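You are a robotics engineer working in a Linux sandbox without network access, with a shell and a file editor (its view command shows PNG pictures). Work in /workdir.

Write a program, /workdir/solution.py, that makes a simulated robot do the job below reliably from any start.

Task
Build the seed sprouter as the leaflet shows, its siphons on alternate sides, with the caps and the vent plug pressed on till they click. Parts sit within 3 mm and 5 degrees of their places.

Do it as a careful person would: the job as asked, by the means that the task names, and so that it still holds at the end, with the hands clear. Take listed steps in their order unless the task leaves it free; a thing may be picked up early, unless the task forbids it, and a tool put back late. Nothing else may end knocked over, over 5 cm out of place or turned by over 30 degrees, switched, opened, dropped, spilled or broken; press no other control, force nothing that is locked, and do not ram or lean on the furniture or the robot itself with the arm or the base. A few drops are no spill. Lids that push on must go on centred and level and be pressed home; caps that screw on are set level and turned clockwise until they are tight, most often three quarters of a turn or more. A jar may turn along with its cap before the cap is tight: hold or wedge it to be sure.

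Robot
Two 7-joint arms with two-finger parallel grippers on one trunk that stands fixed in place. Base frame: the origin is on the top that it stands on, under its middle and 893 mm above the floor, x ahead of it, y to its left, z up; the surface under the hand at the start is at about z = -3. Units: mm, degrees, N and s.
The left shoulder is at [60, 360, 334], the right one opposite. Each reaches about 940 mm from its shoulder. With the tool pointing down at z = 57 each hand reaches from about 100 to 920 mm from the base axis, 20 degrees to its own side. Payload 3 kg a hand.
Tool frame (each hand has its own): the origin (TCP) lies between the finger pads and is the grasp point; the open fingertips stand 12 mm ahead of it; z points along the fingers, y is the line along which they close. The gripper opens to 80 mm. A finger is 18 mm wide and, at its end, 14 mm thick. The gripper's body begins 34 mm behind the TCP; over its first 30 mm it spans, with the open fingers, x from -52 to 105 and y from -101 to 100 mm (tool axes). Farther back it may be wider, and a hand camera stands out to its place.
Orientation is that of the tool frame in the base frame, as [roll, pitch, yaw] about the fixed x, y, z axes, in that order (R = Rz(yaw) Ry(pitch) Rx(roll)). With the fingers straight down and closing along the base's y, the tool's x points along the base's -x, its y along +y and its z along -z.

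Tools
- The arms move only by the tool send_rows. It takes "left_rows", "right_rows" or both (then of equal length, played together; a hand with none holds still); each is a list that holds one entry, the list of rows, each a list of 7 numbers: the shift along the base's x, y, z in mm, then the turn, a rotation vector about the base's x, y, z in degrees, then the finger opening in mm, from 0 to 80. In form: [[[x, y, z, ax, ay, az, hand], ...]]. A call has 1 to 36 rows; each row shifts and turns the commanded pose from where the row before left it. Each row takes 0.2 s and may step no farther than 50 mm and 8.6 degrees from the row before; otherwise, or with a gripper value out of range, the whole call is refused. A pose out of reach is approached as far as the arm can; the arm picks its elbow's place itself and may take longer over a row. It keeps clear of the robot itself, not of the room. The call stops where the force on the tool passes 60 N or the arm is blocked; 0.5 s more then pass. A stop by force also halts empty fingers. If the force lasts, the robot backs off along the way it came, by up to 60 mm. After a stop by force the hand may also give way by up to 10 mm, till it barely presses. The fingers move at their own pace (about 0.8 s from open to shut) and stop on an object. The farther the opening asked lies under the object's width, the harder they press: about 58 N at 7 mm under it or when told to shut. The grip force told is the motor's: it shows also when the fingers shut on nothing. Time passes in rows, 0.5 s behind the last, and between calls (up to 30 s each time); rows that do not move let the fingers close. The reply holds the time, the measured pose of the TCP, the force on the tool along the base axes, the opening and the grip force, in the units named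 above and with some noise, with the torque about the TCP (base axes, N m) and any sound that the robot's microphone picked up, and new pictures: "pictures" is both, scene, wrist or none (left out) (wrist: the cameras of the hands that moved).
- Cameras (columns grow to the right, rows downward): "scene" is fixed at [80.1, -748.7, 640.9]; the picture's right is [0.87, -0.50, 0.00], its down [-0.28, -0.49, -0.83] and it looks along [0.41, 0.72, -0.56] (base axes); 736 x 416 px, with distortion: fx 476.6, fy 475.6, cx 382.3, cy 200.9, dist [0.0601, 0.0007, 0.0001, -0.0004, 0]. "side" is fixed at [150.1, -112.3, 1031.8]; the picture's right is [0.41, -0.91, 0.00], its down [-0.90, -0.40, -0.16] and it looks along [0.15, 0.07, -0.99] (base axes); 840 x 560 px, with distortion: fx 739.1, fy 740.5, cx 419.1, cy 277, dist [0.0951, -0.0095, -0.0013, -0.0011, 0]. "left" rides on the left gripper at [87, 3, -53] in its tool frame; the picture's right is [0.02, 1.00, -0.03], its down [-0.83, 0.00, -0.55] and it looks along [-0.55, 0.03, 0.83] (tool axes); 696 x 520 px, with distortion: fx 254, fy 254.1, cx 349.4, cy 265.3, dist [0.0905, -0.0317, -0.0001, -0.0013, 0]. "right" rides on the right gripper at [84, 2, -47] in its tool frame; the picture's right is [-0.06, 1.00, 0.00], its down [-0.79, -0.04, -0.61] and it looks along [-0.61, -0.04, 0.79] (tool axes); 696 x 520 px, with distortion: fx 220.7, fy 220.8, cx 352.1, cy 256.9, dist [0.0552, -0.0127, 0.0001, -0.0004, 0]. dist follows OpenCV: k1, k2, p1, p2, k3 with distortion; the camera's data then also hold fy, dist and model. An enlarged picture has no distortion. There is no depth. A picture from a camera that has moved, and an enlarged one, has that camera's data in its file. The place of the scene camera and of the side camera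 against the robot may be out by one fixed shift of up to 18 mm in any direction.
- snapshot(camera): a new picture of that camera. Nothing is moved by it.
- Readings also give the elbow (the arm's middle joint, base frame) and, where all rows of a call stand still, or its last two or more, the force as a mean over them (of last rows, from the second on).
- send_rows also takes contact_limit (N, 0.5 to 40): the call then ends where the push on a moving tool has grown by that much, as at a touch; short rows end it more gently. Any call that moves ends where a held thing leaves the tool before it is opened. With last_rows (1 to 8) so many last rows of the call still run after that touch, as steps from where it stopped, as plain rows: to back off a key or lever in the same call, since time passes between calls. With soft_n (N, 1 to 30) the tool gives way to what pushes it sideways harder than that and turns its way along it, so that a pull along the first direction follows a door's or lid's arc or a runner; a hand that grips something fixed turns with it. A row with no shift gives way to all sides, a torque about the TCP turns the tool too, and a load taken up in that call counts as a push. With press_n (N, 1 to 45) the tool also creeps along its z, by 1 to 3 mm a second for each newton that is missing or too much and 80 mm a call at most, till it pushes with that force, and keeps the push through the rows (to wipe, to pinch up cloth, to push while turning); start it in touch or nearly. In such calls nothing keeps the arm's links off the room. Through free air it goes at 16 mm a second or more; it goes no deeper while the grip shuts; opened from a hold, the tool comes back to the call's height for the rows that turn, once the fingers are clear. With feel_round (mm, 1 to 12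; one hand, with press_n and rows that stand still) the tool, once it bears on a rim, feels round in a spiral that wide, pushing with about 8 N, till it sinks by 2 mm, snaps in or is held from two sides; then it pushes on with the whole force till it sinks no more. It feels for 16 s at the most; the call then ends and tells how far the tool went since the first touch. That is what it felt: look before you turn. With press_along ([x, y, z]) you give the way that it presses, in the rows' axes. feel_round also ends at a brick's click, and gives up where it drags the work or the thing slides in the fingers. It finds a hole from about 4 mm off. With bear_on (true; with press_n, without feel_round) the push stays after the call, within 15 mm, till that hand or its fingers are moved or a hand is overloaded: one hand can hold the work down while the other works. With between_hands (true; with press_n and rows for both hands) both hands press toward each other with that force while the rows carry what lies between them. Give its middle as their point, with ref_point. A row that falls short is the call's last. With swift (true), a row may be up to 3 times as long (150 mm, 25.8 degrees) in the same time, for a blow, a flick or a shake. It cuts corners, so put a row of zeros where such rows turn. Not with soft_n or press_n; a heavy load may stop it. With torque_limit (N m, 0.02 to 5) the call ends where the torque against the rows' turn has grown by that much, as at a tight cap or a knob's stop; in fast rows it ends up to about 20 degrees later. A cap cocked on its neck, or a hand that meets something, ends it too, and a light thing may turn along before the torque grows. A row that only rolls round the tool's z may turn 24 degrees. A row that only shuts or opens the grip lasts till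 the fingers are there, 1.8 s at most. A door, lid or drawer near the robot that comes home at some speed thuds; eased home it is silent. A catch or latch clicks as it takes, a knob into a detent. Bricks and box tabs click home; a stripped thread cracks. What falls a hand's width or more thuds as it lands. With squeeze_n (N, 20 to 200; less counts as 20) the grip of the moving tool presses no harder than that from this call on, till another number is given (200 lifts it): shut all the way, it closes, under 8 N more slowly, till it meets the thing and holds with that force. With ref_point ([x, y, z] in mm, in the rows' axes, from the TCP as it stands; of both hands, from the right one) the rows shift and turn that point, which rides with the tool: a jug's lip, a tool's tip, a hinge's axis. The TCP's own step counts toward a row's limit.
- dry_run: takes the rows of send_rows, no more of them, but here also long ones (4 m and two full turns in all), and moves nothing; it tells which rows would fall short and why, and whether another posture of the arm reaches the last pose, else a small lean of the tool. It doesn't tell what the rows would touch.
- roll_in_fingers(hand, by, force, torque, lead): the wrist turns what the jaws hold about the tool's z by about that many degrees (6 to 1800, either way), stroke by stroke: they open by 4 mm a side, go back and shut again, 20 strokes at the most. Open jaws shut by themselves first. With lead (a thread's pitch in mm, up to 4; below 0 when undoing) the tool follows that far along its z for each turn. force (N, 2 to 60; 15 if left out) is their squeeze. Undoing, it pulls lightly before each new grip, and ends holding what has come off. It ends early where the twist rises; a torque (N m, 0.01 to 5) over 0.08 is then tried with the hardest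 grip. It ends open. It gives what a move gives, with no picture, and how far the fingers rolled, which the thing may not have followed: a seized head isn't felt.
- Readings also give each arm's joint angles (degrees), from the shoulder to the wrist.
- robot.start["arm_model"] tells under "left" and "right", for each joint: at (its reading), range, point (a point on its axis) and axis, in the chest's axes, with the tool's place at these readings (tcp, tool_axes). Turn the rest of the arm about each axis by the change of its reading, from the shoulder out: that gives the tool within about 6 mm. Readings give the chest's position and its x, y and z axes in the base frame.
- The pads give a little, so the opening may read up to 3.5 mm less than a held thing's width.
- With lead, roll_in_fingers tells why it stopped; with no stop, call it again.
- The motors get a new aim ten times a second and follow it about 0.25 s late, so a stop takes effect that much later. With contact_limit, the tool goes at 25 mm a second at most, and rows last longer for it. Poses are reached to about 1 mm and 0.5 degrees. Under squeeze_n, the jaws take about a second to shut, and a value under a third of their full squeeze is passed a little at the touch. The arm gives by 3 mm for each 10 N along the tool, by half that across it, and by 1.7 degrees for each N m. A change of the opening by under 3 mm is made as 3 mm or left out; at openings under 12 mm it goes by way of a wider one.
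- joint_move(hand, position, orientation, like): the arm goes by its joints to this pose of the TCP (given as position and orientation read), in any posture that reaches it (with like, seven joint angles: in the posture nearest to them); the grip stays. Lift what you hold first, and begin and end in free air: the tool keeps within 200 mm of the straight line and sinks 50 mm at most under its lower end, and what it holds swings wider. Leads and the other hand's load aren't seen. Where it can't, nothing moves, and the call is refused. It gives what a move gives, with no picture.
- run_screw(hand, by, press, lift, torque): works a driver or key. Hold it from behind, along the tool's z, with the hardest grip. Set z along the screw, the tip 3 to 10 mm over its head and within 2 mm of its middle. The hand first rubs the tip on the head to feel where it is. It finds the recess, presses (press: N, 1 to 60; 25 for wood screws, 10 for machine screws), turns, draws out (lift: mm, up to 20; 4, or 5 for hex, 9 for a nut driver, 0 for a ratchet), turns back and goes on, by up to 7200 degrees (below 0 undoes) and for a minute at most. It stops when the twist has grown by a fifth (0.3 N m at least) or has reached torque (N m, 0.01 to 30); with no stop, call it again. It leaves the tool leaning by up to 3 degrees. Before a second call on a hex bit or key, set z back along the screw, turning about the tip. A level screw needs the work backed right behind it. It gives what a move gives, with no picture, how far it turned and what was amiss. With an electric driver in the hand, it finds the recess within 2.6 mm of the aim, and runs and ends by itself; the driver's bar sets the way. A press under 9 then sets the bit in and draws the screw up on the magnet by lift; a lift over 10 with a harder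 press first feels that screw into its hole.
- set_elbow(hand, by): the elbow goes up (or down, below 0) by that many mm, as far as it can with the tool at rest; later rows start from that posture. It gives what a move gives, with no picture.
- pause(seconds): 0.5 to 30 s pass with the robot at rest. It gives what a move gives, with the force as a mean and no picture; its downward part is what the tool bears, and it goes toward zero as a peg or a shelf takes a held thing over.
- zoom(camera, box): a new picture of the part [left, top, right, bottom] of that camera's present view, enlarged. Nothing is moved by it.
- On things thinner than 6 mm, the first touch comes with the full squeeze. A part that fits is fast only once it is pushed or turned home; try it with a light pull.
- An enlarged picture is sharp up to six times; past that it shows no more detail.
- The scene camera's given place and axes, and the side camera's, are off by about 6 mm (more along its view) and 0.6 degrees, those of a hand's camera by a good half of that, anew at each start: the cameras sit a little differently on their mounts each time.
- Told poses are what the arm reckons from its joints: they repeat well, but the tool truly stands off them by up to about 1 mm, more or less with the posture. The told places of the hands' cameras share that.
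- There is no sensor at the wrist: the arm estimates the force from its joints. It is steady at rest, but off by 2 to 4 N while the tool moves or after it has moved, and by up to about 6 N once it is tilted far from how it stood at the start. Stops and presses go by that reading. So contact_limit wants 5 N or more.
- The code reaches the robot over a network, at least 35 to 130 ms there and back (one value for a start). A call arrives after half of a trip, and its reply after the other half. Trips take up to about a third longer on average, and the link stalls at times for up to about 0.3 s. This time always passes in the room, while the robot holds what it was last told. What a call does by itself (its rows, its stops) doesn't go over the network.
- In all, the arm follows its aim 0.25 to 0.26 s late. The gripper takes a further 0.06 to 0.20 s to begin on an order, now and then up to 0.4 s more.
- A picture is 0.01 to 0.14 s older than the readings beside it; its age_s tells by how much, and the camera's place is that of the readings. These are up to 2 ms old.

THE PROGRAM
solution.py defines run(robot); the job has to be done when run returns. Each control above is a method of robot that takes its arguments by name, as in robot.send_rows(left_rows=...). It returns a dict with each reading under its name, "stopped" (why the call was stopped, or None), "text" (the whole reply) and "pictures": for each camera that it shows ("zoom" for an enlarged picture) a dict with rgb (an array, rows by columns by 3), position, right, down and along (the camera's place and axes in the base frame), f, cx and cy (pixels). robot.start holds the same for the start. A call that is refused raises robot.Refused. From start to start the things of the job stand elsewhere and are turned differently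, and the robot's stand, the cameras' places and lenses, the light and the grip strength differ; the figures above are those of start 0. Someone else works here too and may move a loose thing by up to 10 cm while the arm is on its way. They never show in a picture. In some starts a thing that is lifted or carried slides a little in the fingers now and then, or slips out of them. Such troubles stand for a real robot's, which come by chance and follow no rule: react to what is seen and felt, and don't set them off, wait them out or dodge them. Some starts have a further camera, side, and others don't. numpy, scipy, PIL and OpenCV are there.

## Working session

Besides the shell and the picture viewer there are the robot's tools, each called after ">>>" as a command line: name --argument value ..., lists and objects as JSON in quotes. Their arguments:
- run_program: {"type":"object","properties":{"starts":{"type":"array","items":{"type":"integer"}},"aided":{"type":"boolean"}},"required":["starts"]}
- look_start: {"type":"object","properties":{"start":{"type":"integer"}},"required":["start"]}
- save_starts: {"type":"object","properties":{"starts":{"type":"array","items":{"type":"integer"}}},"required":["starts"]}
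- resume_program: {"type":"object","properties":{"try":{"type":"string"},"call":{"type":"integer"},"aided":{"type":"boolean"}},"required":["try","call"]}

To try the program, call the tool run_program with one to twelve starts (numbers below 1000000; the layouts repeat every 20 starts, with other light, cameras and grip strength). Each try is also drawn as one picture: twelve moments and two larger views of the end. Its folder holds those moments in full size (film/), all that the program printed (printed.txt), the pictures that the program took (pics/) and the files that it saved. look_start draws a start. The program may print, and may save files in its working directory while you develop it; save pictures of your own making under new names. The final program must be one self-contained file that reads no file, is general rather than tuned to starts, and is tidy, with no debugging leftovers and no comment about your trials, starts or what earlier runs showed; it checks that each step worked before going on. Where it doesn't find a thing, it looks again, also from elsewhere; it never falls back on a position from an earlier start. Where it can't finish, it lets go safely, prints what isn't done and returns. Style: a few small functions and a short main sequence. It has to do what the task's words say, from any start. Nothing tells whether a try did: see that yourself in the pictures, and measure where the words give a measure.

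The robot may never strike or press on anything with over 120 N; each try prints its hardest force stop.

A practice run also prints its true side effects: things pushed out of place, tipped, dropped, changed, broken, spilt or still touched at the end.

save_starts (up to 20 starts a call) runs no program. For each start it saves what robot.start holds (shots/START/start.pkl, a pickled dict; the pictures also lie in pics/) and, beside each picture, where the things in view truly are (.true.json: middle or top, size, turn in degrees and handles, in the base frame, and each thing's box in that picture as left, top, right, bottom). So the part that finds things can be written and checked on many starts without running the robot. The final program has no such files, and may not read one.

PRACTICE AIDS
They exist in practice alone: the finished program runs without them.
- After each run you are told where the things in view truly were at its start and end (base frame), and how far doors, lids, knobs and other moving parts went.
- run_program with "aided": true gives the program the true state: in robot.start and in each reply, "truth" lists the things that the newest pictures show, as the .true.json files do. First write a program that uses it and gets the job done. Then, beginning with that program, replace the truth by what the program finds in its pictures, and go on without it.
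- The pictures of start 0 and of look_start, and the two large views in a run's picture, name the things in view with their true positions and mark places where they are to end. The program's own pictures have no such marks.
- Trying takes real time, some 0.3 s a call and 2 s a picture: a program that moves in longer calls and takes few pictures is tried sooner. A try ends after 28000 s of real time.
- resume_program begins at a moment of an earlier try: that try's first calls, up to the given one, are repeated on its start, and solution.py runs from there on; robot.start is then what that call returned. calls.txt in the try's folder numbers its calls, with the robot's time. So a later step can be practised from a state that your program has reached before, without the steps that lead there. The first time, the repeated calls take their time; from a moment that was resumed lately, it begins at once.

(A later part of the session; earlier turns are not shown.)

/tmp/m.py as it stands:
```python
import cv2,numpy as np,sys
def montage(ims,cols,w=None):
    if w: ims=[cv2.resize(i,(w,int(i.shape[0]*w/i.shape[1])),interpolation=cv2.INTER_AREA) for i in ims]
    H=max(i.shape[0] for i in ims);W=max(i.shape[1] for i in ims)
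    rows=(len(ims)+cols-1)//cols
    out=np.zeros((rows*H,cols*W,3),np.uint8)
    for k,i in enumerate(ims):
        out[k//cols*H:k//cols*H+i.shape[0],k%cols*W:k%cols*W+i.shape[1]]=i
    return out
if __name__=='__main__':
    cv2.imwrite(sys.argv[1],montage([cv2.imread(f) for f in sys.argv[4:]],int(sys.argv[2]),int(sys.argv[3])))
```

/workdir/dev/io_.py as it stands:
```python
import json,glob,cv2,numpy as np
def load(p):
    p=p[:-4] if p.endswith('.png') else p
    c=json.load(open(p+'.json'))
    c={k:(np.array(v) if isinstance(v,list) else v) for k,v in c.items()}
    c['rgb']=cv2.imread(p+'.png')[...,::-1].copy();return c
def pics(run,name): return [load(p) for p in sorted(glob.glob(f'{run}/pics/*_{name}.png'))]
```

View /tmp/o.png

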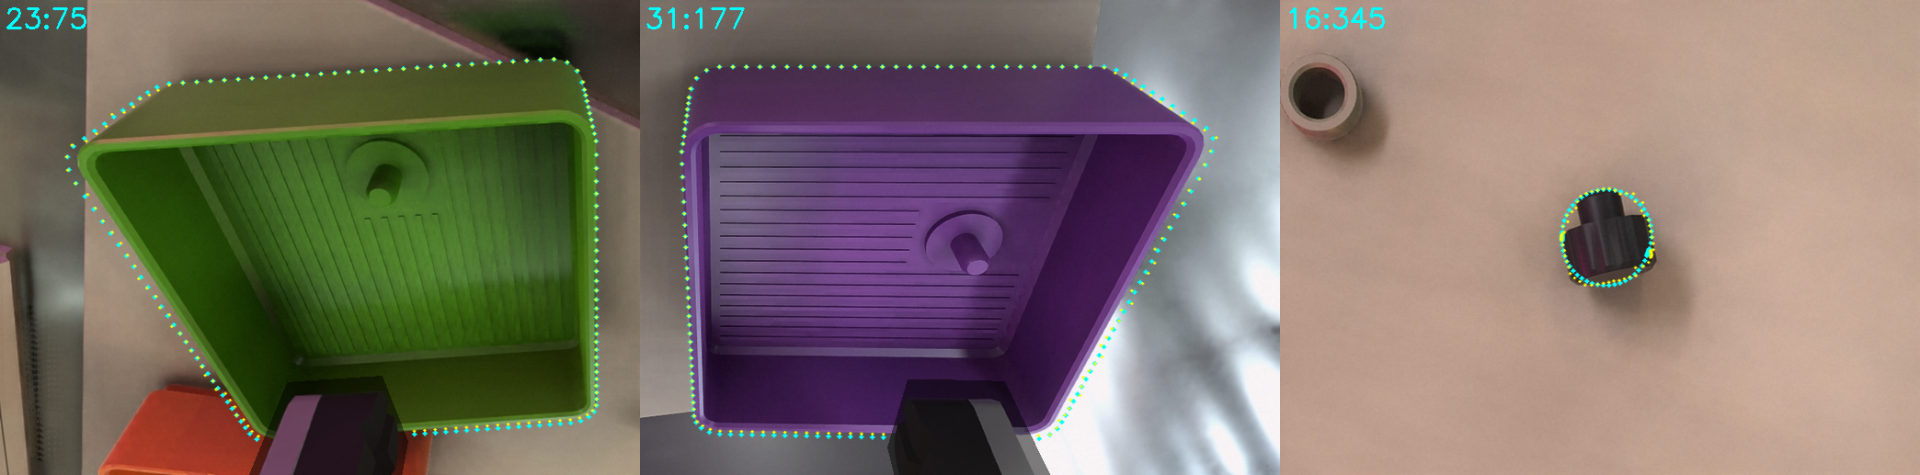

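```bash
cd /workdir && ls && cat dev/mk.sh && cat src/1_parts.py src/2_vision.py
```

```text
__pycache__
dev
pics
runs
shots
solution.py
src
start0
cd /workdir
if [ "$1" = final ]; then cat src/[1-8]_*.py | grep -v '#DEV' | grep -v -E '^\s*log\(' > solution.py; else cat src/[1-9]_*.py > solution.py; fi
python3 -m py_compile solution.py
"""Build the seed sprouter: three tiers with their siphon caps, then the lid and its vent plug.

Lengths are in mm, angles in degrees. A pose is a 4 x 4 matrix in the base frame. A part's frame
lies in the middle of its foot, z up; a tier's x points to its siphon. A hand's frame is the tool's,
turned over: z runs up the wrist, the fingers close along y and the camera stands at -x.
"""
import itertools
from dataclasses import dataclass, replace

import cv2
import numpy as np
from scipy.ndimage import maximum_filter1d
from scipy.optimize import least_squares
from scipy.spatial.transform import Rotation


class Trouble(Exception):
    """A step did not turn out as it should."""


# ---------------------------------------------------------------- poses

def frame(x=0.0, y=0.0, z=0.0, yaw=0.0, pitch=0.0, roll=0.0):
    pose = np.eye(4)
    pose[:3, :3] = Rotation.from_euler("ZYX", [yaw, pitch, roll], degrees=True).as_matrix()
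    pose[:3, 3] = x, y, z
    return pose


def coords(pose):
    """The six numbers from which frame() makes this pose."""
    return np.r_[pose[:3, 3], Rotation.from_matrix(pose[:3, :3]).as_euler("ZYX", degrees=True)]


def apply(pose, points):
    return np.asarray(points, float) @ pose[:3, :3].T + pose[:3, 3]


def raised(pose, height):
    return frame(z=height) @ pose


def unit(vectors):
    return vectors / np.linalg.norm(vectors, axis=-1, keepdims=True)


def lattice(*axes):
    return np.stack(np.meshgrid(*axes, indexing="ij"), -1)


inverse = np.linalg.inv


# ---------------------------------------------------------------- the kit

@dataclass(eq=False)
class Part:
    """A part's widest body is a prism with rounded corners; all its sizes go with scale."""
    name: str
    tint: tuple     # weights on L, a, b under which it stands out
    width: float
    corner: float
    low: float      # the body's lower and upper edge, and the whole part's height
    high: float
    top: float
    bevel: float = 0.0
    pose: np.ndarray = None
    scale: float = 1.0

    @property
    def round(self):
        return 2 * self.corner >= self.width

    def at(self, points):
        return apply(self.pose, self.scale * np.asarray(points, float))

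    def place(self, x=0.0, z=0.0):
        return self.pose @ frame(x * self.scale, 0, z * self.scale)

    def outline(self):
        """Points round the body, seen from above, and their outward normals."""
        flat = self.width / 2 - self.corner
        arc = np.exp(0.5j * np.pi * np.arange(0.5, 16, 1 if self.round else 5) / 16)
        side = self.width / 2 + 1j * np.arange(-flat + 1, flat, 3)
        turns = 1j ** np.arange(4)[:, None]
        points = (turns * np.r_[side, flat * (1 + 1j) + self.corner * arc]).ravel()
        normals = (turns * np.r_[np.ones(len(side)), arc]).ravel()
        return [np.c_[v.real, v.imag, 0 * v.real] for v in (points, normals)]

    def body(self):
        points, normals = self.outline()
        upper = points + [0, 0, self.high]
        return np.r_[points + [0, 0, self.low], upper, upper + self.bevel * ([0, 0, 1] - normals)]

    def hull(self):
        return self.at(np.r_[self.outline()[0], self.body()][::3])


DISH = Part("dish", (1, 0, 0), 110, 8, 0, 49.3, 50, bevel=0.7)
LID = Part("lid", (1, 0, 0), 110, 8, 7, 10, 26)
CAP = Part("cap", (0, 0.95, 0.3), 17, 8.5, 0, 16, 18, bevel=2)
PLUG = Part("plug", (-1, 0, 0), 23.5, 11.75, 9, 21.5, 22.5, bevel=1)
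TIERS = [Part(colour + " tier", tint, 110, 8, 7, 36.3, 37, bevel=0.7) for colour, tint in
         (("green", (0, -1, 0.2)), ("orange", (0, 0.65, 0.75)), ("purple", (0, 0.35, -0.95)))]
WALL = 3.0
SIPHON_OFFSET, SIPHON_RADIUS, SIPHON_FOOT, SIPHON_TOP = 26.0, 3.6, 10.0, 20.0
BOARD = np.array([[-385, -175], [385, 125]])    # about the dish: x to the right, y away from the robot


# ---------------------------------------------------------------- pictures

class View:
    """A picture, with the camera's told pose corrected by the error of its mount."""

    def __init__(self, picture, mount):
        told = frame(*picture["position"])
        axes = np.c_[picture["right"], picture["down"], picture["along"]]
        told[:3, :3] = Rotation.from_matrix(axes).as_matrix()
        self.pose = told @ mount
        self.eye = self.pose[:3, 3]
        self.focal = np.array([picture["f"], picture.get("fy", picture["f"])])
        self.centre = np.array([picture["cx"], picture["cy"]]) - 0.5
        self.dist = np.asarray(picture.get("dist", np.zeros(5)), float)
        self.lab = cv2.cvtColor(np.float32(picture["rgb"]) / 255, cv2.COLOR_RGB2Lab)

    def project(self, points):
        x, y, z = np.moveaxis(apply(inverse(self.pose), points), -1, 0)
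        z = np.maximum(z, 0.55 * np.hypot(x, y))
        x, y = x / z, y / z
        k1, k2, p1, p2, k3 = self.dist
        r = x * x + y * y
        gain = 1 + r * (k1 + r * (k2 + r * k3)) + 2 * (p1 * y + p2 * x)
        return np.stack([x * gain + p2 * r, y * gain + p1 * r], -1) * self.focal + self.centre

    def rays(self, pixels):
        flat = ((pixels - self.centre) / self.focal)[:, None]
        flat = cv2.undistortPointsIter(flat, np.eye(3), self.dist, None, None, (3, 30, 1e-6))
        return unit(np.c_[flat[:, 0], np.ones(len(flat))])

    def sample(self, pixels):
        """The colours at an array of pixels; NaN where the picture shows nothing of use."""
        return cv2.remap(self.lab, np.float32(pixels), None, cv2.INTER_LINEAR, borderValue=[np.nan] * 3)

    def hide(self, points):
        cv2.fillConvexPoly(self.lab, cv2.convexHull(np.int32(self.project(points))), [np.nan] * 3)


def blur(image, sigma):
    """Gaussian blur that leaves out NaN."""
    known = np.isfinite(image)
    weight = cv2.GaussianBlur(np.float32(known), (0, 0), sigma)
    return cv2.GaussianBlur(np.float32(np.where(known, image, 0)), (0, 0), sigma) / (weight + 1e-6)


def matched_rays(views):
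    """Features seen in two views: the views' numbers and the rays in each camera's frame."""
    sift = cv2.SIFT_create(2500, contrastThreshold=0.02, enable_precise_upscale=True)
    rays, marks, matches = [], [], []
    for view in views:
        spots, mark = sift.detectAndCompute(np.uint8(2.55 * view.lab[..., 0]), None)
        rays.append(view.rays(np.array([spot.pt for spot in spots])))
        marks.append(np.sqrt(mark / mark.sum(1, keepdims=True)))
    for i, j in itertools.combinations(range(len(views)), 2):
        for best, second in cv2.BFMatcher().knnMatch(marks[i], marks[j], k=2):
            a, b = rays[i][best.queryIdx], rays[j][best.trainIdx]
            if best.distance < 0.8 * second.distance and min(a[2], b[2]) > 0.6:
                matches.append((i, j, a, b))
    if len(matches) < 100:
        raise Trouble("the hand's camera shows too little to be calibrated")
    return [np.array(column) for column in zip(*matches)]


def mount_error(views):
    """The correction of a hand camera's pose that makes the rays to each feature meet."""
    i, j, ray_i, ray_j = matched_rays(views)
    spread = np.r_[[3] * 3 + [0.4] * 3, ([0.15] * 3 + [0.025] * 3) * len(views)]

    def misses(x):
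        poses = np.array([v.pose @ frame(*x[:6] + own) for v, own in zip(views, x[6:].reshape(-1, 6))])
        a, b = (np.einsum("nij,nj->ni", poses[k, :3, :3], ray) for k, ray in ((i, ray_i), (j, ray_j)))
        base = poses[j, :3, 3] - poses[i, :3, 3]
        across = np.c_[np.cross(base, a), np.cross(base, b)]
        return views[0].focal[0] * np.sum(unit(across)[:, :3] * b, 1)

    x = 0 * spread
    for limit in (8, 4, 2, 1, 0.8, 0.7):
        weight = np.maximum(0, 1 - (misses(x) / limit) ** 2) * 2.6 / limit
        x = least_squares(lambda x: np.r_[weight * misses(x), x / spread], x).x
    return frame(*x[:6])


# ---------------------------------------------------------------- finding and measuring parts

def candidates(view, kind, ground, region, count):
    """The likeliest poses of a part that stands in a region of the ground frame's plane."""
    step = 1 if kind.round else 2
    white = kind.tint[0] > 0
    height = kind.high if white else (kind.low + kind.high) / 2
    spots = lattice(*(np.arange(a, b, step) for a, b in np.transpose(region)), [height])[:, :, 0]
    image = view.sample(view.project(apply(ground, spots))) @ np.float32(kind.tint)
    sigma = 0.9 if white else 1.8
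    slopes = np.array(np.gradient(blur(image, sigma))) * 2.5 * sigma * np.isfinite(image)
    slopes /= np.hypot(*slopes) + (3 if white else 12)
    points, normals = kind.outline()
    half, yaws, scores = int(0.75 * kind.width / step), range(0, 1 if kind.round else 90, 3), []
    for yaw in yaws:
        cells = np.int32(np.round(apply(frame(yaw=yaw), points)[:, :2] * kind.scale / step)) + half
        kernels = np.zeros((2, 2 * half + 1, 2 * half + 1), np.float32)
        for kernel, normal in zip(kernels, apply(frame(yaw=yaw), normals).T):
            np.add.at(kernel, tuple(cells.T), -normal / len(cells))
        scores.append(sum(cv2.filter2D(s, -1, k, borderType=cv2.BORDER_CONSTANT) for s, k in zip(slopes, kernels)))
    score, turn, found = np.max(scores, 0), np.argmax(scores, 0), []
    while len(found) < count and score.max() > 0.35:
        cell = np.unravel_index(score.argmax(), score.shape)
        found.append(replace(kind, pose=ground @ frame(*spots[cell][:2], yaw=yaws[turn[cell]])))
        found[-1].score = score.max()  #DEV
        score[np.linalg.norm(spots - spots[cell], axis=-1) < 0.7 * kind.width] = 0
    return found


def silhouette(view, part, reach):
    """Points on the part's silhouette (part frame), their outward directions in the picture,
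    the pixels within reach where its tint falls off most, and by how much it does."""
    body = part.body()
    corners = body[cv2.convexHull(np.float32(view.project(part.at(body))), returnPoints=False)[:, 0]]
    way = np.cumsum(np.linalg.norm(corners - np.roll(corners, 1, 0), axis=1))
    spots = np.linspace(0, way[-1], 64 if part.round else 144, endpoint=False)
    points = np.transpose([np.interp(spots, way, axis, period=way[-1]) for axis in corners.T])
    pixels = view.project(part.at(points))
    outward = unit((np.roll(pixels, -1, 0) - np.roll(pixels, 1, 0))[:, ::-1] * [1, -1])
    per_mm = view.focal[0] / np.linalg.norm(part.pose[:3, 3] - view.eye)
    gap = int(np.clip(0.6 * per_mm, 3, 6))
    offsets = np.arange(-int(reach * per_mm) - gap, int(reach * per_mm) + gap + 0.1, 0.5)
    lines = view.sample(pixels[:, None] + offsets[:, None] * outward[:, None]) @ np.float32(part.tint)
    ramp = np.sin(np.linspace(np.pi, -np.pi, 2 * gap + 3))[1:-1]
    falls = np.lib.stride_tricks.sliding_window_view(lines, len(ramp), 1) @ (ramp / ramp[:gap].sum())
    seen = np.isfinite(falls[:, falls.shape[1] // 2])
    falls = np.nan_to_num(falls)
    edges = pixels + offsets[gap + falls.argmax(1), None] * outward
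    return points[seen], outward[seen] / per_mm, edges[seen], falls.max(1)[seen]


def fit(part, views, spread, reach):
    """Move a part onto its silhouette in the views; spread tells how far its x, y, z, yaw, pitch,
    roll and scale may be out. Returns it, with the share of the silhouette that the views confirm."""
    spread = np.maximum(spread, 1e-4)

    def moved(x):
        return replace(part, pose=part.pose @ frame(*(x * spread)[:6]), scale=part.scale + x[6] * spread[6])

    def misses(x):
        return np.concatenate([np.sum((view.project(moved(x).at(points)) - edges) * outward, 1)
                               for view, (points, outward, edges, _) in zip(views, found)])

    x = np.zeros(7)
    tolerance = 0.9 if part.round else max(1, np.linalg.norm(views[0].eye - part.pose[:3, 3]) / 200)
    for limit in np.geomspace(reach, 1.4 * tolerance, 5):
        found = [silhouette(view, moved(x), limit) for view in views]
        clear = np.concatenate([f[3] for f in found]) > (2.5 if part.tint[0] else 6)
        if clear.sum() < 12:
            return part, 0.0
        for width in (limit, limit / 2, limit / 3):
            weight = clear / (1 + (misses(x) / width) ** 2) / limit
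            x = least_squares(lambda x: np.r_[weight * misses(x), x / 2], x, method="lm", xtol=1e-3).x
    return moved(x), np.mean(clear & (abs(misses(x)) < tolerance))
```

```bash
cd /workdir && cat src/3_arm.py src/4_plan.py
```

```text
# ---------------------------------------------------------------- the arms

TOOL_TO_HAND = frame(pitch=180)
BODY = np.array([[[-26, -102, 34], [26, 102, 100]], [[26, -20, 46], [52, 20, 100]],
                 [[-108, -24, 44], [-70, 24, 90]], [[-48, -48, 100], [48, 48, 260]]])
FINGERTIP = 12.0
LOOK_DOWN = 35.0    # the hand's pitch at which its camera looks straight down


def finger_boxes(opening):
    finger = np.array([[[-9, 0, -FINGERTIP], [9, 14, 7]], [[-11, 0, 7], [11, 26, 45]]]) + [0, opening / 2, 0]
    return np.r_[finger, finger * [1, -1, 1]]


def box_points(boxes, counts):
    return np.concatenate([lattice(*map(np.linspace, low, high, counts)).reshape(-1, 3) for low, high in boxes])


class Arm:
    def __init__(self, robot, name, side):
        self.robot, self.name, self.side = robot, name, side
        self.shoulder = np.array([60, 360 * side, 334.0])
        self.mount, self.opening, self.clicks = np.eye(4), 80.0, 0
        self.note(robot.start)
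        self.aim = self.pose
        self.lens = self.look()
        self.lens_hand = self.pose

    def note(self, reply):
        roll, pitch, yaw = reply[self.name + "_orientation"]
        self.pose = frame(*reply[self.name + "_position"], yaw, pitch, roll) @ TOOL_TO_HAND
        self.width = reply[self.name + "_grip_width"]
        self.force = np.array(reply[self.name + "_force"])
        self.clicks += any(word in str(reply.get("heard")) for word in ("snap", "click"))

    def twist(self, pose):
        """How far the wrist is turned from the middle of its range."""
        heading = complex(*pose[:2, 0]) / complex(*pose[:2, 3] - self.shoulder[:2])
        return np.angle(heading * (1 + 1j * self.side), deg=True)

    def stretch(self, pose):
        """The distance from the shoulder to the wrist joint."""
        x, y, z = apply(inverse(pose), self.shoulder)
        return np.hypot(np.hypot(x, y) - 88, z - 207)

    def between(self, start, end, step=30.0, turn=7.0, pivot=np.eye(4)):
        """Poses after start up to end: the pivot goes straight, the wrist turns the way it can."""
        a, b = coords(start @ pivot), coords(end @ pivot)
        b[3] += 360 * np.round((self.twist(end) - self.twist(start) - b[3] + a[3]) / 360)
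        swing = np.linalg.norm(b[3:] - a[3:])
        count = max(1, int(np.ceil(max(np.linalg.norm(b[:3] - a[:3]) / step, swing / turn))))
        return [frame(*c) @ inverse(pivot) for c in np.linspace(a, b, count + 1)[1:]]

    def through(self, stations, **pace):
        return [pose for leg in zip([self.aim, *stations], stations) for pose in self.between(*leg, **pace)]

    def rows(self, poses):
        rows = [[*(b - a)[:3, 3], *Rotation.from_matrix(b[:3, :3] @ a[:3, :3].T).as_rotvec(degrees=True),
                 self.opening] for a, b in zip([self.aim, *poses], poses)]
        return {self.name + "_rows": [np.array(rows).tolist()]}

    def send(self, poses, **options):
        reply = self.robot.send_rows(**self.rows(poses), **options)
        self.note(reply)
        self.aim = self.pose if reply["stopped"] or "press_n" in options else poses[-1]
        return reply["stopped"]

    def move(self, *stations, **pace):
        poses = self.through(stations, **pace) + [stations[-1]]
        for first in range(0, len(poses), 36):
            stopped = self.send(poses[first:first + 36])
            if stopped or np.abs(coords(inverse(self.aim) @ self.pose)).max() > 5:
                self.aim = self.pose
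                raise Trouble(f"the {self.name} arm {stopped or 'fell short'}")

    def lower(self, target, force, beyond=0):
        """Come down on a pose, and so far beyond it; tells whether something pushed back."""
        self.move(raised(target, 45), raised(target, 30), step=10)
        lag = frame(*(self.aim - self.pose)[:3, 3])
        return self.send(self.through([raised(lag @ target, -beyond)], step=5), contact_limit=force)

    def grip(self, opening):
        self.opening = opening
        self.send([self.aim] * 3)

    def reaches(self, poses):
        return "every row is in reach" in self.robot.dry_run(**self.rows(poses))["text"]

    def look(self, points=None):
        """A picture from the hand's camera; given points, enlarged on them, with the hand blanked out."""
        if points is None:
            return View(self.robot.snapshot(camera=self.name)["pictures"][self.name], self.mount)
        pixels = self.lens.project(apply(self.lens_hand @ inverse(self.pose), points))
        size = np.array(self.lens.lab.shape[1::-1])
        middle = (pixels.max(0) + pixels.min(0)) / 2
        half = np.maximum(np.ptp(pixels, axis=0) / 2 + 20, size / 12)
        box = np.r_[np.clip(middle - half, 0, size * 5 / 6), np.clip(middle + half, size / 6, size)]
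        reply = self.robot.zoom(camera=self.name, box=np.int32(box).tolist())
        view = View(reply["pictures"]["zoom"], self.mount)
        for solid in (*finger_boxes(self.width), BODY[0]):
            margin = np.sign(solid - solid.mean(0))
            view.hide(apply(self.pose, box_points([solid + margin], (2, 9, 2))))
        return view


# ---------------------------------------------------------------- planning

BODY_POINTS = box_points(BODY, (3, 7, 3))


def box_distance(points, half, low, high):
    beyond = np.c_[abs(points[:, :2]) - half, np.maximum(low - points[:, 2], points[:, 2] - high)]
    return np.linalg.norm(np.maximum(beyond, 0), axis=1) + np.minimum(beyond.max(1), 0)


def part_distance(part, points):
    points = apply(inverse(part.pose), points) / part.scale
    distance = box_distance(points, part.width / 2, 0, part.high)
    if part.high > 30:
        return np.maximum(distance, -box_distance(points, part.width / 2 - WALL, WALL, 1000))
    return np.minimum(distance, box_distance(points, min(14, part.width / 2), 0, part.top))


def grasps(part):
    """Hand poses in the part's frame that take it, and its width between the pads there."""
    if "tier" in part.name:
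        wall = frame(0, (part.width - WALL) / 2 * part.scale, part.top * part.scale - 8)
        return [frame(yaw=side) @ wall @ frame(yaw=yaw) @ frame(-17, pitch=pitch)
                for side in range(0, 360, 90) for yaw in (0, 180) for pitch in (0, 15)], WALL
    shoulder, width = (part.high, 28) if part.name == "lid" else (part.low, part.width)
    holds = []
    for yaw, pitch in itertools.product(range(0, 360, 20), (0, -15, 15, 30, 42, 54)):
        lean = np.radians(pitch)
        height = shoulder * part.scale + 3 + FINGERTIP * np.cos(lean) + 9 * abs(np.sin(lean))
        holds.append(frame(yaw=yaw) @ frame(5 * np.sin(lean) ** 3, 0, height, pitch=pitch))
    return holds, width


def turned(part, goal):
    """The poses in which a part looks the same as at the goal."""
    step = 20 if part.round else 90 if part.name == "lid" else 360
    return [goal @ frame(yaw=yaw) for yaw in range(0, 360, step)]
```

```bash
cd /workdir && cat src/5_job.py src/9_dev.py; cat dev/lib.py dev/ov.py
```

```text
# ---------------------------------------------------------------- the job

HOVER = 60.0


class Bench:
    """The two arms and what they know of the board: its frame, the stack and the loose parts."""

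    def __init__(self, robot):
        self.arms = [Arm(robot, "left", 1), Arm(robot, "right", -1)]
        self.board, self.scale = np.eye(4), 1.0
        self.stack, self.loose = [], []

    # ---- clearance

    def clearance(self, points):
        """How near the points come to the stack, the loose parts, the leaflet or the board's ends."""
        x, y, z = apply(inverse(self.board), points).T
        leaflet = np.maximum(0.87 * (122 - y) + 0.5 * z, z - 265)
        ends = np.maximum(500 - abs(x), z - 240)
        return min(d.min() for d in (leaflet, ends, *(part_distance(p, points) for p in self.stack + self.loose)))

    def strain(self, arm, pose, fingers):
        """How awkward a hand pose is; infinite where the hand has no room or the arm no reach."""
        stretch, twist = arm.stretch(pose), abs(arm.twist(pose))
        if twist > 150 or not 170 < stretch < 712:
            return np.inf
        body = apply(pose, BODY_POINTS)
        room = min(self.clearance(body), self.clearance(apply(pose, fingers)) + 4,
                   body[:, 2].min() - self.board[2, 3] + 2)
        bases = [np.linalg.norm(body[:, :2] - other.shoulder[:2], axis=1).min() - (0 if other is arm else 25)
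                 for other in self.arms]
        bases.append(np.linalg.norm(body[:, :2] - [25, 0], axis=1).min())
        if room < 6 or min(bases) < 85:
            return np.inf
        return (max(0, 240 - stretch, stretch - 680) + max(0, 115 - min(bases)) + max(0, twist - 125)
                + 2 * max(0, 25 - self.clearance(body)) + 0.02 * (stretch + twist))

    def route(self, arm, start, end, held=None):
        """Stations from start to end, over whatever is in the way. A held part is kept low."""
        points = np.r_[BODY_POINTS, box_points(finger_boxes(arm.opening), (2, 2, 2))]
        pivot, level = np.eye(4), max(start[2, 3], end[2, 3])
        if held:
            points, pivot, level = np.r_[points, held.hull()], frame(*held.pose[:3, 3]), min(start[2, 3], end[2, 3])
        way = [raised(pose, level - pose[2, 3]) for pose in (start, *arm.between(start, end, 20, 6, pivot))]
        lifts = [next((lift for lift in range(0, 300, 10) if self.clearance(apply(raised(pose, lift), points)) > 15), 300)
                 for pose in way]
        lifts = maximum_filter1d(lifts, 3)
        lifts = np.minimum(np.maximum.accumulate(lifts), np.maximum.accumulate(lifts[::-1])[::-1])
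        return [*map(raised, way, lifts), end]

    def go(self, arm, end):
        for other in self.arms:
            if other is not arm:
                self.park(other)
        arm.move(*self.route(arm, arm.aim, end))

    def park(self, arm):
        home = frame(470, 470 * arm.side, 400)
        if np.abs(arm.pose - home).max() > 3:
            arm.move(*self.route(arm, arm.aim, frame(440, 300 * arm.side, 300)), home, step=45)
            arm.note(arm.robot.joint_move(hand=arm.name, position=home[:3, 3].tolist(),
                                          orientation=[180, 0, 180], like=[-15, -25, 0, 134, 0, 71, -15]))
            arm.aim = arm.pose

    # ---- looking

    def look_down(self, arm, eye, points):
        heading = np.angle(complex(*(eye - arm.shoulder)[:2]), deg=True) / 2
        self.go(arm, frame(*eye, heading, LOOK_DOWN) @ frame(88, 0, -51))
        if arm.opening < 80:
            arm.grip(80)
        return arm.look(points)

    def calibrate(self):
        for arm in self.arms:
            arm.move(raised(arm.aim, max(0, 400 - arm.aim[2, 3])), frame(470, 470 * arm.side, 400))
        for arm in self.arms:
            views = []
            for x, y, z, yaw, pitch in ((420, 280, 310, -45, -5), (400, 60, 300, 0, -10), (430, -20, 300, 45, 10),
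                                        (430, 170, 300, -70, 10), (420, 50, 330, -170, 45),
                                        (400, -130, 330, -120, 60), (360, -40, 330, -90, LOOK_DOWN)):
                arm.move(frame(x, y * arm.side, z, yaw * arm.side, pitch))
                views.append(arm.look())
            arm.mount = mount_error(views)
            if not self.stack:
                self.find_dish(arm)
            arm.dish = self.inspect(arm, self.stack[0])[0].pose
            self.go(arm, self.board @ frame(15, 0, 380, 90, -10) @ frame(88, 0, -51))
            view = arm.look(apply(self.board, lattice([-300, 330], [140, 290], [0]).reshape(-1, 3) + np.outer([0, 1, 0, 1], [0, 0, 250])))
            log("LEAFLET", view.n, coords(arm.mount).tolist(), coords(self.board).tolist())
            self.park(arm)

    def find_dish(self, arm):
        region = [[200, -280], [500, 280]]
        view = arm.look(lattice(*np.transpose(region), [DISH.high]).reshape(-1, 3))
        for dish in candidates(view, DISH, frame(), region, 3):
            views = [self.look_down(arm, dish.at([shift, shift, 230]), dish.hull()) for shift in (-42, 42)]
            dish, support = fit(dish, views, [5, 5, 8, 3, 0, 0, 0.03], 5)
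            if support > 0.7 and abs(dish.pose[2, 3]) < 20:
                x, y, z, yaw = coords(dish.pose)[:4]
                dish.pose = self.board = frame(x, y, z, (yaw + 45) % 90 - 135)
                self.stack, self.scale = [dish], dish.scale
                return
        raise Trouble("the drip dish was not found")

    def survey(self, kinds):
        """Find the parts that lie on the board, each arm looking at its own half."""
        self.loose, missing = [], list(kinds)
        for arm in self.arms:
            region = np.sort(np.c_[[-40 * arm.side, -BOARD[1, 0] * arm.side], BOARD[:, 1]], axis=0)
            corners = apply(self.board, lattice(*region.T, [20]).reshape(-1, 3))
            view = self.look_down(arm, apply(self.board, [-220 * arm.side, -10, 400]), corners)
            for kind in (*TIERS, CAP, LID, PLUG):
                for guess in candidates(view, replace(kind, scale=self.scale), self.board, region, 4):
                    if kind not in missing or any(overlap(guess, p) for p in self.loose + self.stack):
                        continue
                    close = arm.look(guess.hull())
                    part, support = fit(guess, [close], [5, 5, 0, 5, 0, 0, 0], 5)
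                    if support > 0.68:
                        self.loose.append(siphon_ahead(part, close) if kind in TIERS else part)
                        missing.remove(kind)

    def inspect(self, arm, part):
        """Measure a part of the stack from straight above."""
        view = self.look_down(arm, part.at([0, 0, part.top + 180]), part.hull())
        return fit(part, [view], [3, 3, 3, 3, 2, 2, 0], 5)

    # ---- planning

    def options(self, part, goal):
        """Ways to bring a part to a goal, the least strained first: arm, grasp and the part's last pose."""
        holds, width = grasps(part)
        taking, leaving = (box_points(finger_boxes(width + gap), (4, 4, 3)) for gap in (14, 10))
        options = []
        for arm, hold in itertools.product(self.arms, holds):
            cost = self.strain(arm, part.pose @ hold, taking) + abs(coords(hold)[4])
            if np.isfinite(cost):
                ends = [(cost + self.strain(arm, end @ hold, leaving), arm, hold, end) for end in turned(part, goal)]
                options += [end for end in sorted(ends, key=lambda e: e[0])[:6:3] if np.isfinite(end[0])]
        return [option[1:] for option in sorted(options, key=lambda e: e[0])[:40]]

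    def plan(self, part, goal):
        """The first of these ways that is in reach all along, or None."""
        for arm, hold, end in self.options(part, goal):
            for either in self.arms:
                self.park(either)
            take, leave = part.pose @ hold, end @ hold
            held = replace(part, pose=inverse(hold))
            stations = [*thinned(self.route(arm, arm.aim, raised(take, HOVER))), take,
                        *thinned(self.route(arm, raised(take, 20), raised(leave, 45), held)), leave]
            if arm.reaches(stations):
                log("PLAN", part.name, arm.name, coords(hold))
                return arm, hold, end

    def free_places(self, part):
        """Poses on the board with room round the part, the nearest first."""
        x, y = coords(inverse(self.board) @ part.pose)[:2]
        spots = sorted([(x, y), *itertools.product(range(-300, 301, 50), (-90, -40, 10))],
                       key=lambda spot: np.hypot(spot[0] - x, spot[1] - y))
        for spot, yaw in itertools.product(spots, range(0, 360, 90) if "tier" in part.name else [0]):
            there = replace(part, pose=self.board @ frame(*spot, yaw=yaw))
            if self.clearance(there.hull()) > (30 if part.round else 8):
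                yield there

    # ---- moving parts

    def take(self, arm, part, hold):
        """Look at the part from close by and grip it."""
        width = grasps(part)[1]
        self.go(arm, raised(part.pose @ hold, HOVER))
        if arm.opening < 80:
            arm.grip(80)
        part, support = fit(part, [arm.look(part.hull())], [3, 3, 0, 0 if part.round else 3, 0, 0, 0], 4)
        if support < 0.6:
            raise Trouble(f"the {part.name} is no longer where it was")
        arm.grip(width + 14)
        if arm.lower(part.pose @ hold, 12):
            raise Trouble(f"the fingers met something on their way to the {part.name}")
        arm.grip(0)
        if abs(arm.width - width + 0.5) > 1 + width / 10:
            raise Trouble(f"the fingers missed the {part.name}")
        part, support = fit(part, [arm.look(part.hull())], [1, 1, 0.3, 0 if part.round else 2, 0.3, 0.3, 0], 3)
        return replace(part, pose=inverse(arm.pose) @ part.pose)

    def set_down(self, arm, held, goal):
        """Carry the held part (given in the hand's frame) to a goal and let go of it there."""
        arm.move(raised(arm.aim, 20), step=8)
        stations = self.route(arm, arm.aim, raised(goal @ inverse(held.pose), 45), held)
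        arm.move(*stations)
        part = replace(held, pose=arm.pose @ held.pose)
        spread = [0.3, 0.3, 3, 0, 0, 0, 0] if part.round else [2, 2, 2, 2, 3, 3, 0]
        part, support = fit(part, [arm.look(part.hull())], spread, 6)
        log("SLID", part.name, support, coords(inverse(arm.pose) @ part.pose @ inverse(held.pose)), arm.width)
        target = goal @ inverse(part.pose) @ arm.pose
        arm.lower(target, 12, beyond=8)
        log("GAP", part.name, coords(arm.pose) - coords(target), arm.clicks, arm.force)
        if (arm.pose - target)[2, 3] > 5:
            arm.send([arm.aim] * 5, press_n=10, press_along=[0, 0, -1], feel_round=4)
            log("! FELT", part.name, coords(arm.pose) - coords(target), arm.clicks, arm.force)
        if (arm.pose - target)[2, 3] > 5:
            raise Trouble(f"the {part.name} does not go down into its place")
        arm.grip(arm.width + 11)
        arm.move(raised(arm.aim, HOVER), step=15)

    def press_home(self, arm, part):
        """Press on a cap or the plug with the shut fingertips, harder and harder, till it clicks."""
        fingers, clicks = box_points(finger_boxes(0), (4, 4, 3)), arm.clicks
        tips = [raised(pose, FINGERTIP) for pose in turned(part, part.place(z=part.top))]
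        target = min(tips, key=lambda pose: self.strain(arm, pose, fingers))
        self.go(arm, raised(target, 45))
        arm.grip(0)
        arm.lower(target, 10, beyond=8)
        touch = arm.pose
        for _ in range(16):
            if arm.clicks == clicks and arm.force[2] < 50:
                arm.send([frame(*(touch - arm.pose)[:2, 3] + 0.08 * arm.force[:2], -2) @ arm.aim])
        log("DRAG", (arm.pose - touch)[:3, 3], arm.force)
        log("PRESSED", coords(arm.pose) - coords(target), arm.clicks - clicks, arm.force)
        arm.move(raised(target, 30), step=12)

    def move_aside(self, part, goal):
        """Put a part down elsewhere on the board, so that an arm can bring it to its goal from there."""
        for there in self.free_places(part):
            way = self.options(there, goal) and self.plan(part, there.pose)
            if way:
                arm, hold, end = way
                log("! STAGE", part.name, coords(inverse(self.board) @ end))
                self.set_down(arm, self.take(arm, part, hold), end)
                return there
        raise Trouble(f"no arm can take the {part.name}")

    def bring(self, part, base, seat):
        way = self.plan(part, base.pose @ seat)
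        if not way:
            part = self.move_aside(part, base.pose @ seat)
            way = self.plan(part, base.pose @ seat)
        if not way:
            raise Trouble(f"no arm can bring the {part.name} to its place")
        arm, hold, end = way
        seat, clicks = inverse(base.pose) @ end, arm.clicks
        base.pose = frame(*coords(self.inspect(arm, base)[0].pose)[:4])
        self.park(arm)
        held = self.take(arm, part, hold)
        try:
            back = np.clip((arm.dish - base.pose)[:2, 3], -1, 1) * (0.3 if part.round else 1)
            log("DRIFT", (base.pose - arm.dish)[:2, 3])
            self.set_down(arm, held, frame(*back) @ base.pose @ seat)
        except Trouble:
            if arm.opening == 0 and arm.width > 1.5:
                self.set_down(arm, held, part.pose)
            raise
        part = replace(part, pose=base.pose @ seat)
        if part.round and arm.clicks == clicks:
            self.press_home(arm, part)
        seen, support = self.inspect(arm, part)
        log("RESULT", part.name, arm.name, coords(inverse(part.pose) @ seen.pose), support, arm.clicks - clicks)
        return seen

    def add(self, kinds, base, seat):
        name = kinds[0].name
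        for attempt in range(4):
            try:
                if attempt or not self.loose:
                    self.survey(kinds)
                parts = [p for p in self.loose if p.name == name]
                if not parts:
                    raise Trouble(f"the {name} was not found")
                self.loose.remove(parts[0])
                self.stack.append(self.bring(parts[0], base, seat))
                return self.stack[-1]
            except Trouble as trouble:
                log("!", name, ":", str(trouble)[:130])
                for arm in self.arms:
                    if arm.opening == 0:
                        arm.grip(min(80, arm.width + 12))
                if attempt and ("not found" in str(trouble) or "no arm" in str(trouble)):
                    break
        raise Trouble(f"the {name} could not be fitted")


def thinned(stations):
    return stations[:-2:len(stations) // 14 + 1] + stations[-2:]


def overlap(a, b):
    return np.linalg.norm((a.pose - b.pose)[:2, 3]) < (a.width + b.width) / 2.2


def siphon_ahead(tier, view):
    """The tier, turned by quarters so that its x points to the siphon."""
    ring = np.exp(1j * np.linspace(0, 2 * np.pi, 40))[:, None] * np.arange(0, 12, 0.4) + SIPHON_OFFSET
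    spots = np.stack([ring.real, ring.imag, 0 * ring.real + SIPHON_FOOT], -1)
    turns = [replace(tier, pose=tier.pose @ frame(yaw=yaw)) for yaw in range(0, 360, 90)]
    marks = [np.nanmean(np.diff(blur(view.sample(view.project(t.at(spots)))[..., 0], 1.5)) ** 2) for t in turns]
    log("siphon", np.array(marks) / max(marks))
    return turns[np.nanargmax(marks)]


def run(robot):
    bench = Bench(robot)
    bench.calibrate()
    base = bench.stack[0]
    kinds = [TIERS[0], CAP, TIERS[1], CAP, TIERS[2], CAP, LID, PLUG]
    try:
        while kinds:
            kind = kinds[0]
            if kind is CAP:
                seat = frame(SIPHON_OFFSET * bench.scale, 0, SIPHON_FOOT * bench.scale)
            else:
                seat = frame(0, 0, (base.top - kind.low) * bench.scale, 180 * (base.name != "dish"))
            part = bench.add(kinds, base, seat)
            base = base if kind is CAP else part
            kinds.pop(0)
    except Trouble as trouble:
        log("!", trouble)
    for arm in bench.arms:
        bench.park(arm)


# ================= development wrapper
import pickle as _pk, traceback as _tb
np.set_printoptions(precision=2, suppress=True, linewidth=220)
_log = open("log.txt", "w")
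def log(*a):
    print(*[round(float(x), 2) if isinstance(x, (float, np.floating)) else x for x in a], file=_log, flush=True)
    if a and str(a[0]).startswith("!"): print(*a)
class _Proxy:
    def __init__(s, r): s.r = r; s.start = r.start; s.Refused = r.Refused; s.n = 0
    def __getattr__(s, name):
        def call(**k):
            s.n += 1
            r = getattr(s.r, name)(**k)
            if name in ("zoom", "snapshot"):
                for p in r["pictures"].values(): p["n"] = s.n
            elif name == "dry_run": log("  ", s.n, "dry", list(k)[0], r["text"][:170])
            else:
                h = k.get("hand") or ("left" if "left_rows" in k else "right")
                extra = {a: b for a, b in r.items() if not a.startswith(("left_", "right_", "chest", "head ", "text", "pict", "clock", "truth")) and "joints allow" not in a and b is not None and not a.startswith("stopped in")}
                if "stopped" in extra: extra["stopped"] = extra["stopped"][11:100]
                log("  ", s.n, r.get("clock"), name[:5], h[0], {a: b for a, b in k.items() if a in ("contact_limit", "press_n", "feel_round")} or "", r[h + "_position"], "F", r[h + "_force"], "w", r[h + "_grip_width"], "q", np.int32(r[h + "_joint angles"]), extra or "")
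            return r
        return call
_vi = View.__init__
def _init(s, p, m): _vi(s, p, m); s.n = p.get("n"); s.rgb = p["rgb"]; s.mount = m; s.hidden = []
View.__init__ = _init
_vh = View.hide
def _hide(s, p): _vh(s, p); s.hidden.append(p)
View.hide = _hide
_fit = fit; _fits = []
def fit(part, views, spread, reach, *a, **k):
    new, q = _fit(part, views, spread, reach, *a, **k)
    who = _tb.extract_stack()[-2].name
    log("fit", who, part.name, [v.n for v in views], "score", getattr(part, "score", ""), "q", q, coords(new.pose), "d", coords(inverse(part.pose) @ new.pose), round(new.scale * 110, 2))
    _fits.append(dict(who=who, part=dict(vars(part)), new=new.pose, q=q, spread=spread, reach=reach, more=(a, k), views=[(v.n, v.mount, v.hidden) for v in views]))
    return new, q
_cand = candidates
def candidates(view, kind, ground, region, count):
    c = _cand(view, kind, ground, region, count)
    _fits.append(dict(who="cand", part=dict(vars(kind)), ground=ground, region=region, views=[(view.n, view.mount, view.hidden)]))
    return c
_me = mount_error
def mount_error(v):
    m = _me(v); log("mount", coords(m)); return m
_run = run
def run(robot):
    try: _run(_Proxy(robot))
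    except Exception: log("!", _tb.format_exc()[-700:])
    _pk.dump(_fits, open("fits.pkl", "wb"))
import sys,glob,pickle,re,os
sys.path.insert(0,'/workdir/dev')
for f in sorted(glob.glob('/workdir/src/[1-8]_*.py')): exec(compile(open(f).read(),f,'exec'))
from io_ import load
from m import montage
from truth import things
np.set_printoptions(precision=2,suppress=True,linewidth=200)
def picmap(run):
    calls=[int(l.split()[0]) for l in open(f'{run}/calls.txt') if re.search('zoom|snapshot',l)]
    fs=sorted([f for f in glob.glob(f'{run}/pics/*.png') if not os.path.basename(f).startswith('000_')],key=lambda f:int(os.path.basename(f).split('_')[0]))
    return dict(zip(calls[len(calls)-len(fs):],fs))
def getview(run,n,mount=np.eye(4),hidden=()):
    p=load(picmap(run)[n]); v=View(p,mount); v.rgb=p['rgb']; v.n=n
    for h in hidden: v.hide(h)
    return v
def fits(run): return pickle.load(open(f'{run}/fits.pkl','rb'))
def mkpart(d): return Part(**{k:v for k,v in d.items() if k in Part.__dataclass_fields__})
def entry(run,n,name=None):
    e=[e for e in fits(run) if e['who']!='cand' and e['views'][0][0]==n and (name is None or name in e['part']['name'])][0]
    return e,mkpart(e['part']),[getview(run,*v) for v in e['views']]
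def dots(im,px,col,r=1):
    for p in px.reshape(-1,2):
        if np.all(np.abs(p)<5000): cv2.circle(im,tuple(np.int32(np.round(p*16))),16*r,col,-1,cv2.LINE_AA,4)
def overlay(v,part,reach=0.8):
    im=v.rgb[...,::-1].copy(); im[np.isnan(v.lab[...,0])]//=2
    pts,out,edges,fall=silhouette(v,part,reach)[:4]
    dots(im,v.project(part.at(pts)),(255,255,0),2); dots(im,edges,(0,255,255),1)
    return im
import sys; sys.path.insert(0,'/workdir/dev')
from lib import *
ims=[]
for a in sys.argv[3:]:
    if '_' in a: run='/workdir/runs/'+a; continue
    n=int(a)
    try: e,p,vs=entry(run,n); im=overlay(vs[0],replace(p,pose=e['new']))
    except IndexError: im=getview(run,n).rgb[...,::-1].copy()
    cv2.putText(im,run.split('start')[1]+':'+a,(5,30),0,1,(255,255,0),2); ims.append(im)
cv2.imwrite('/tmp/o.png',montage(ims,int(sys.argv[1]),int(sys.argv[2])))
```

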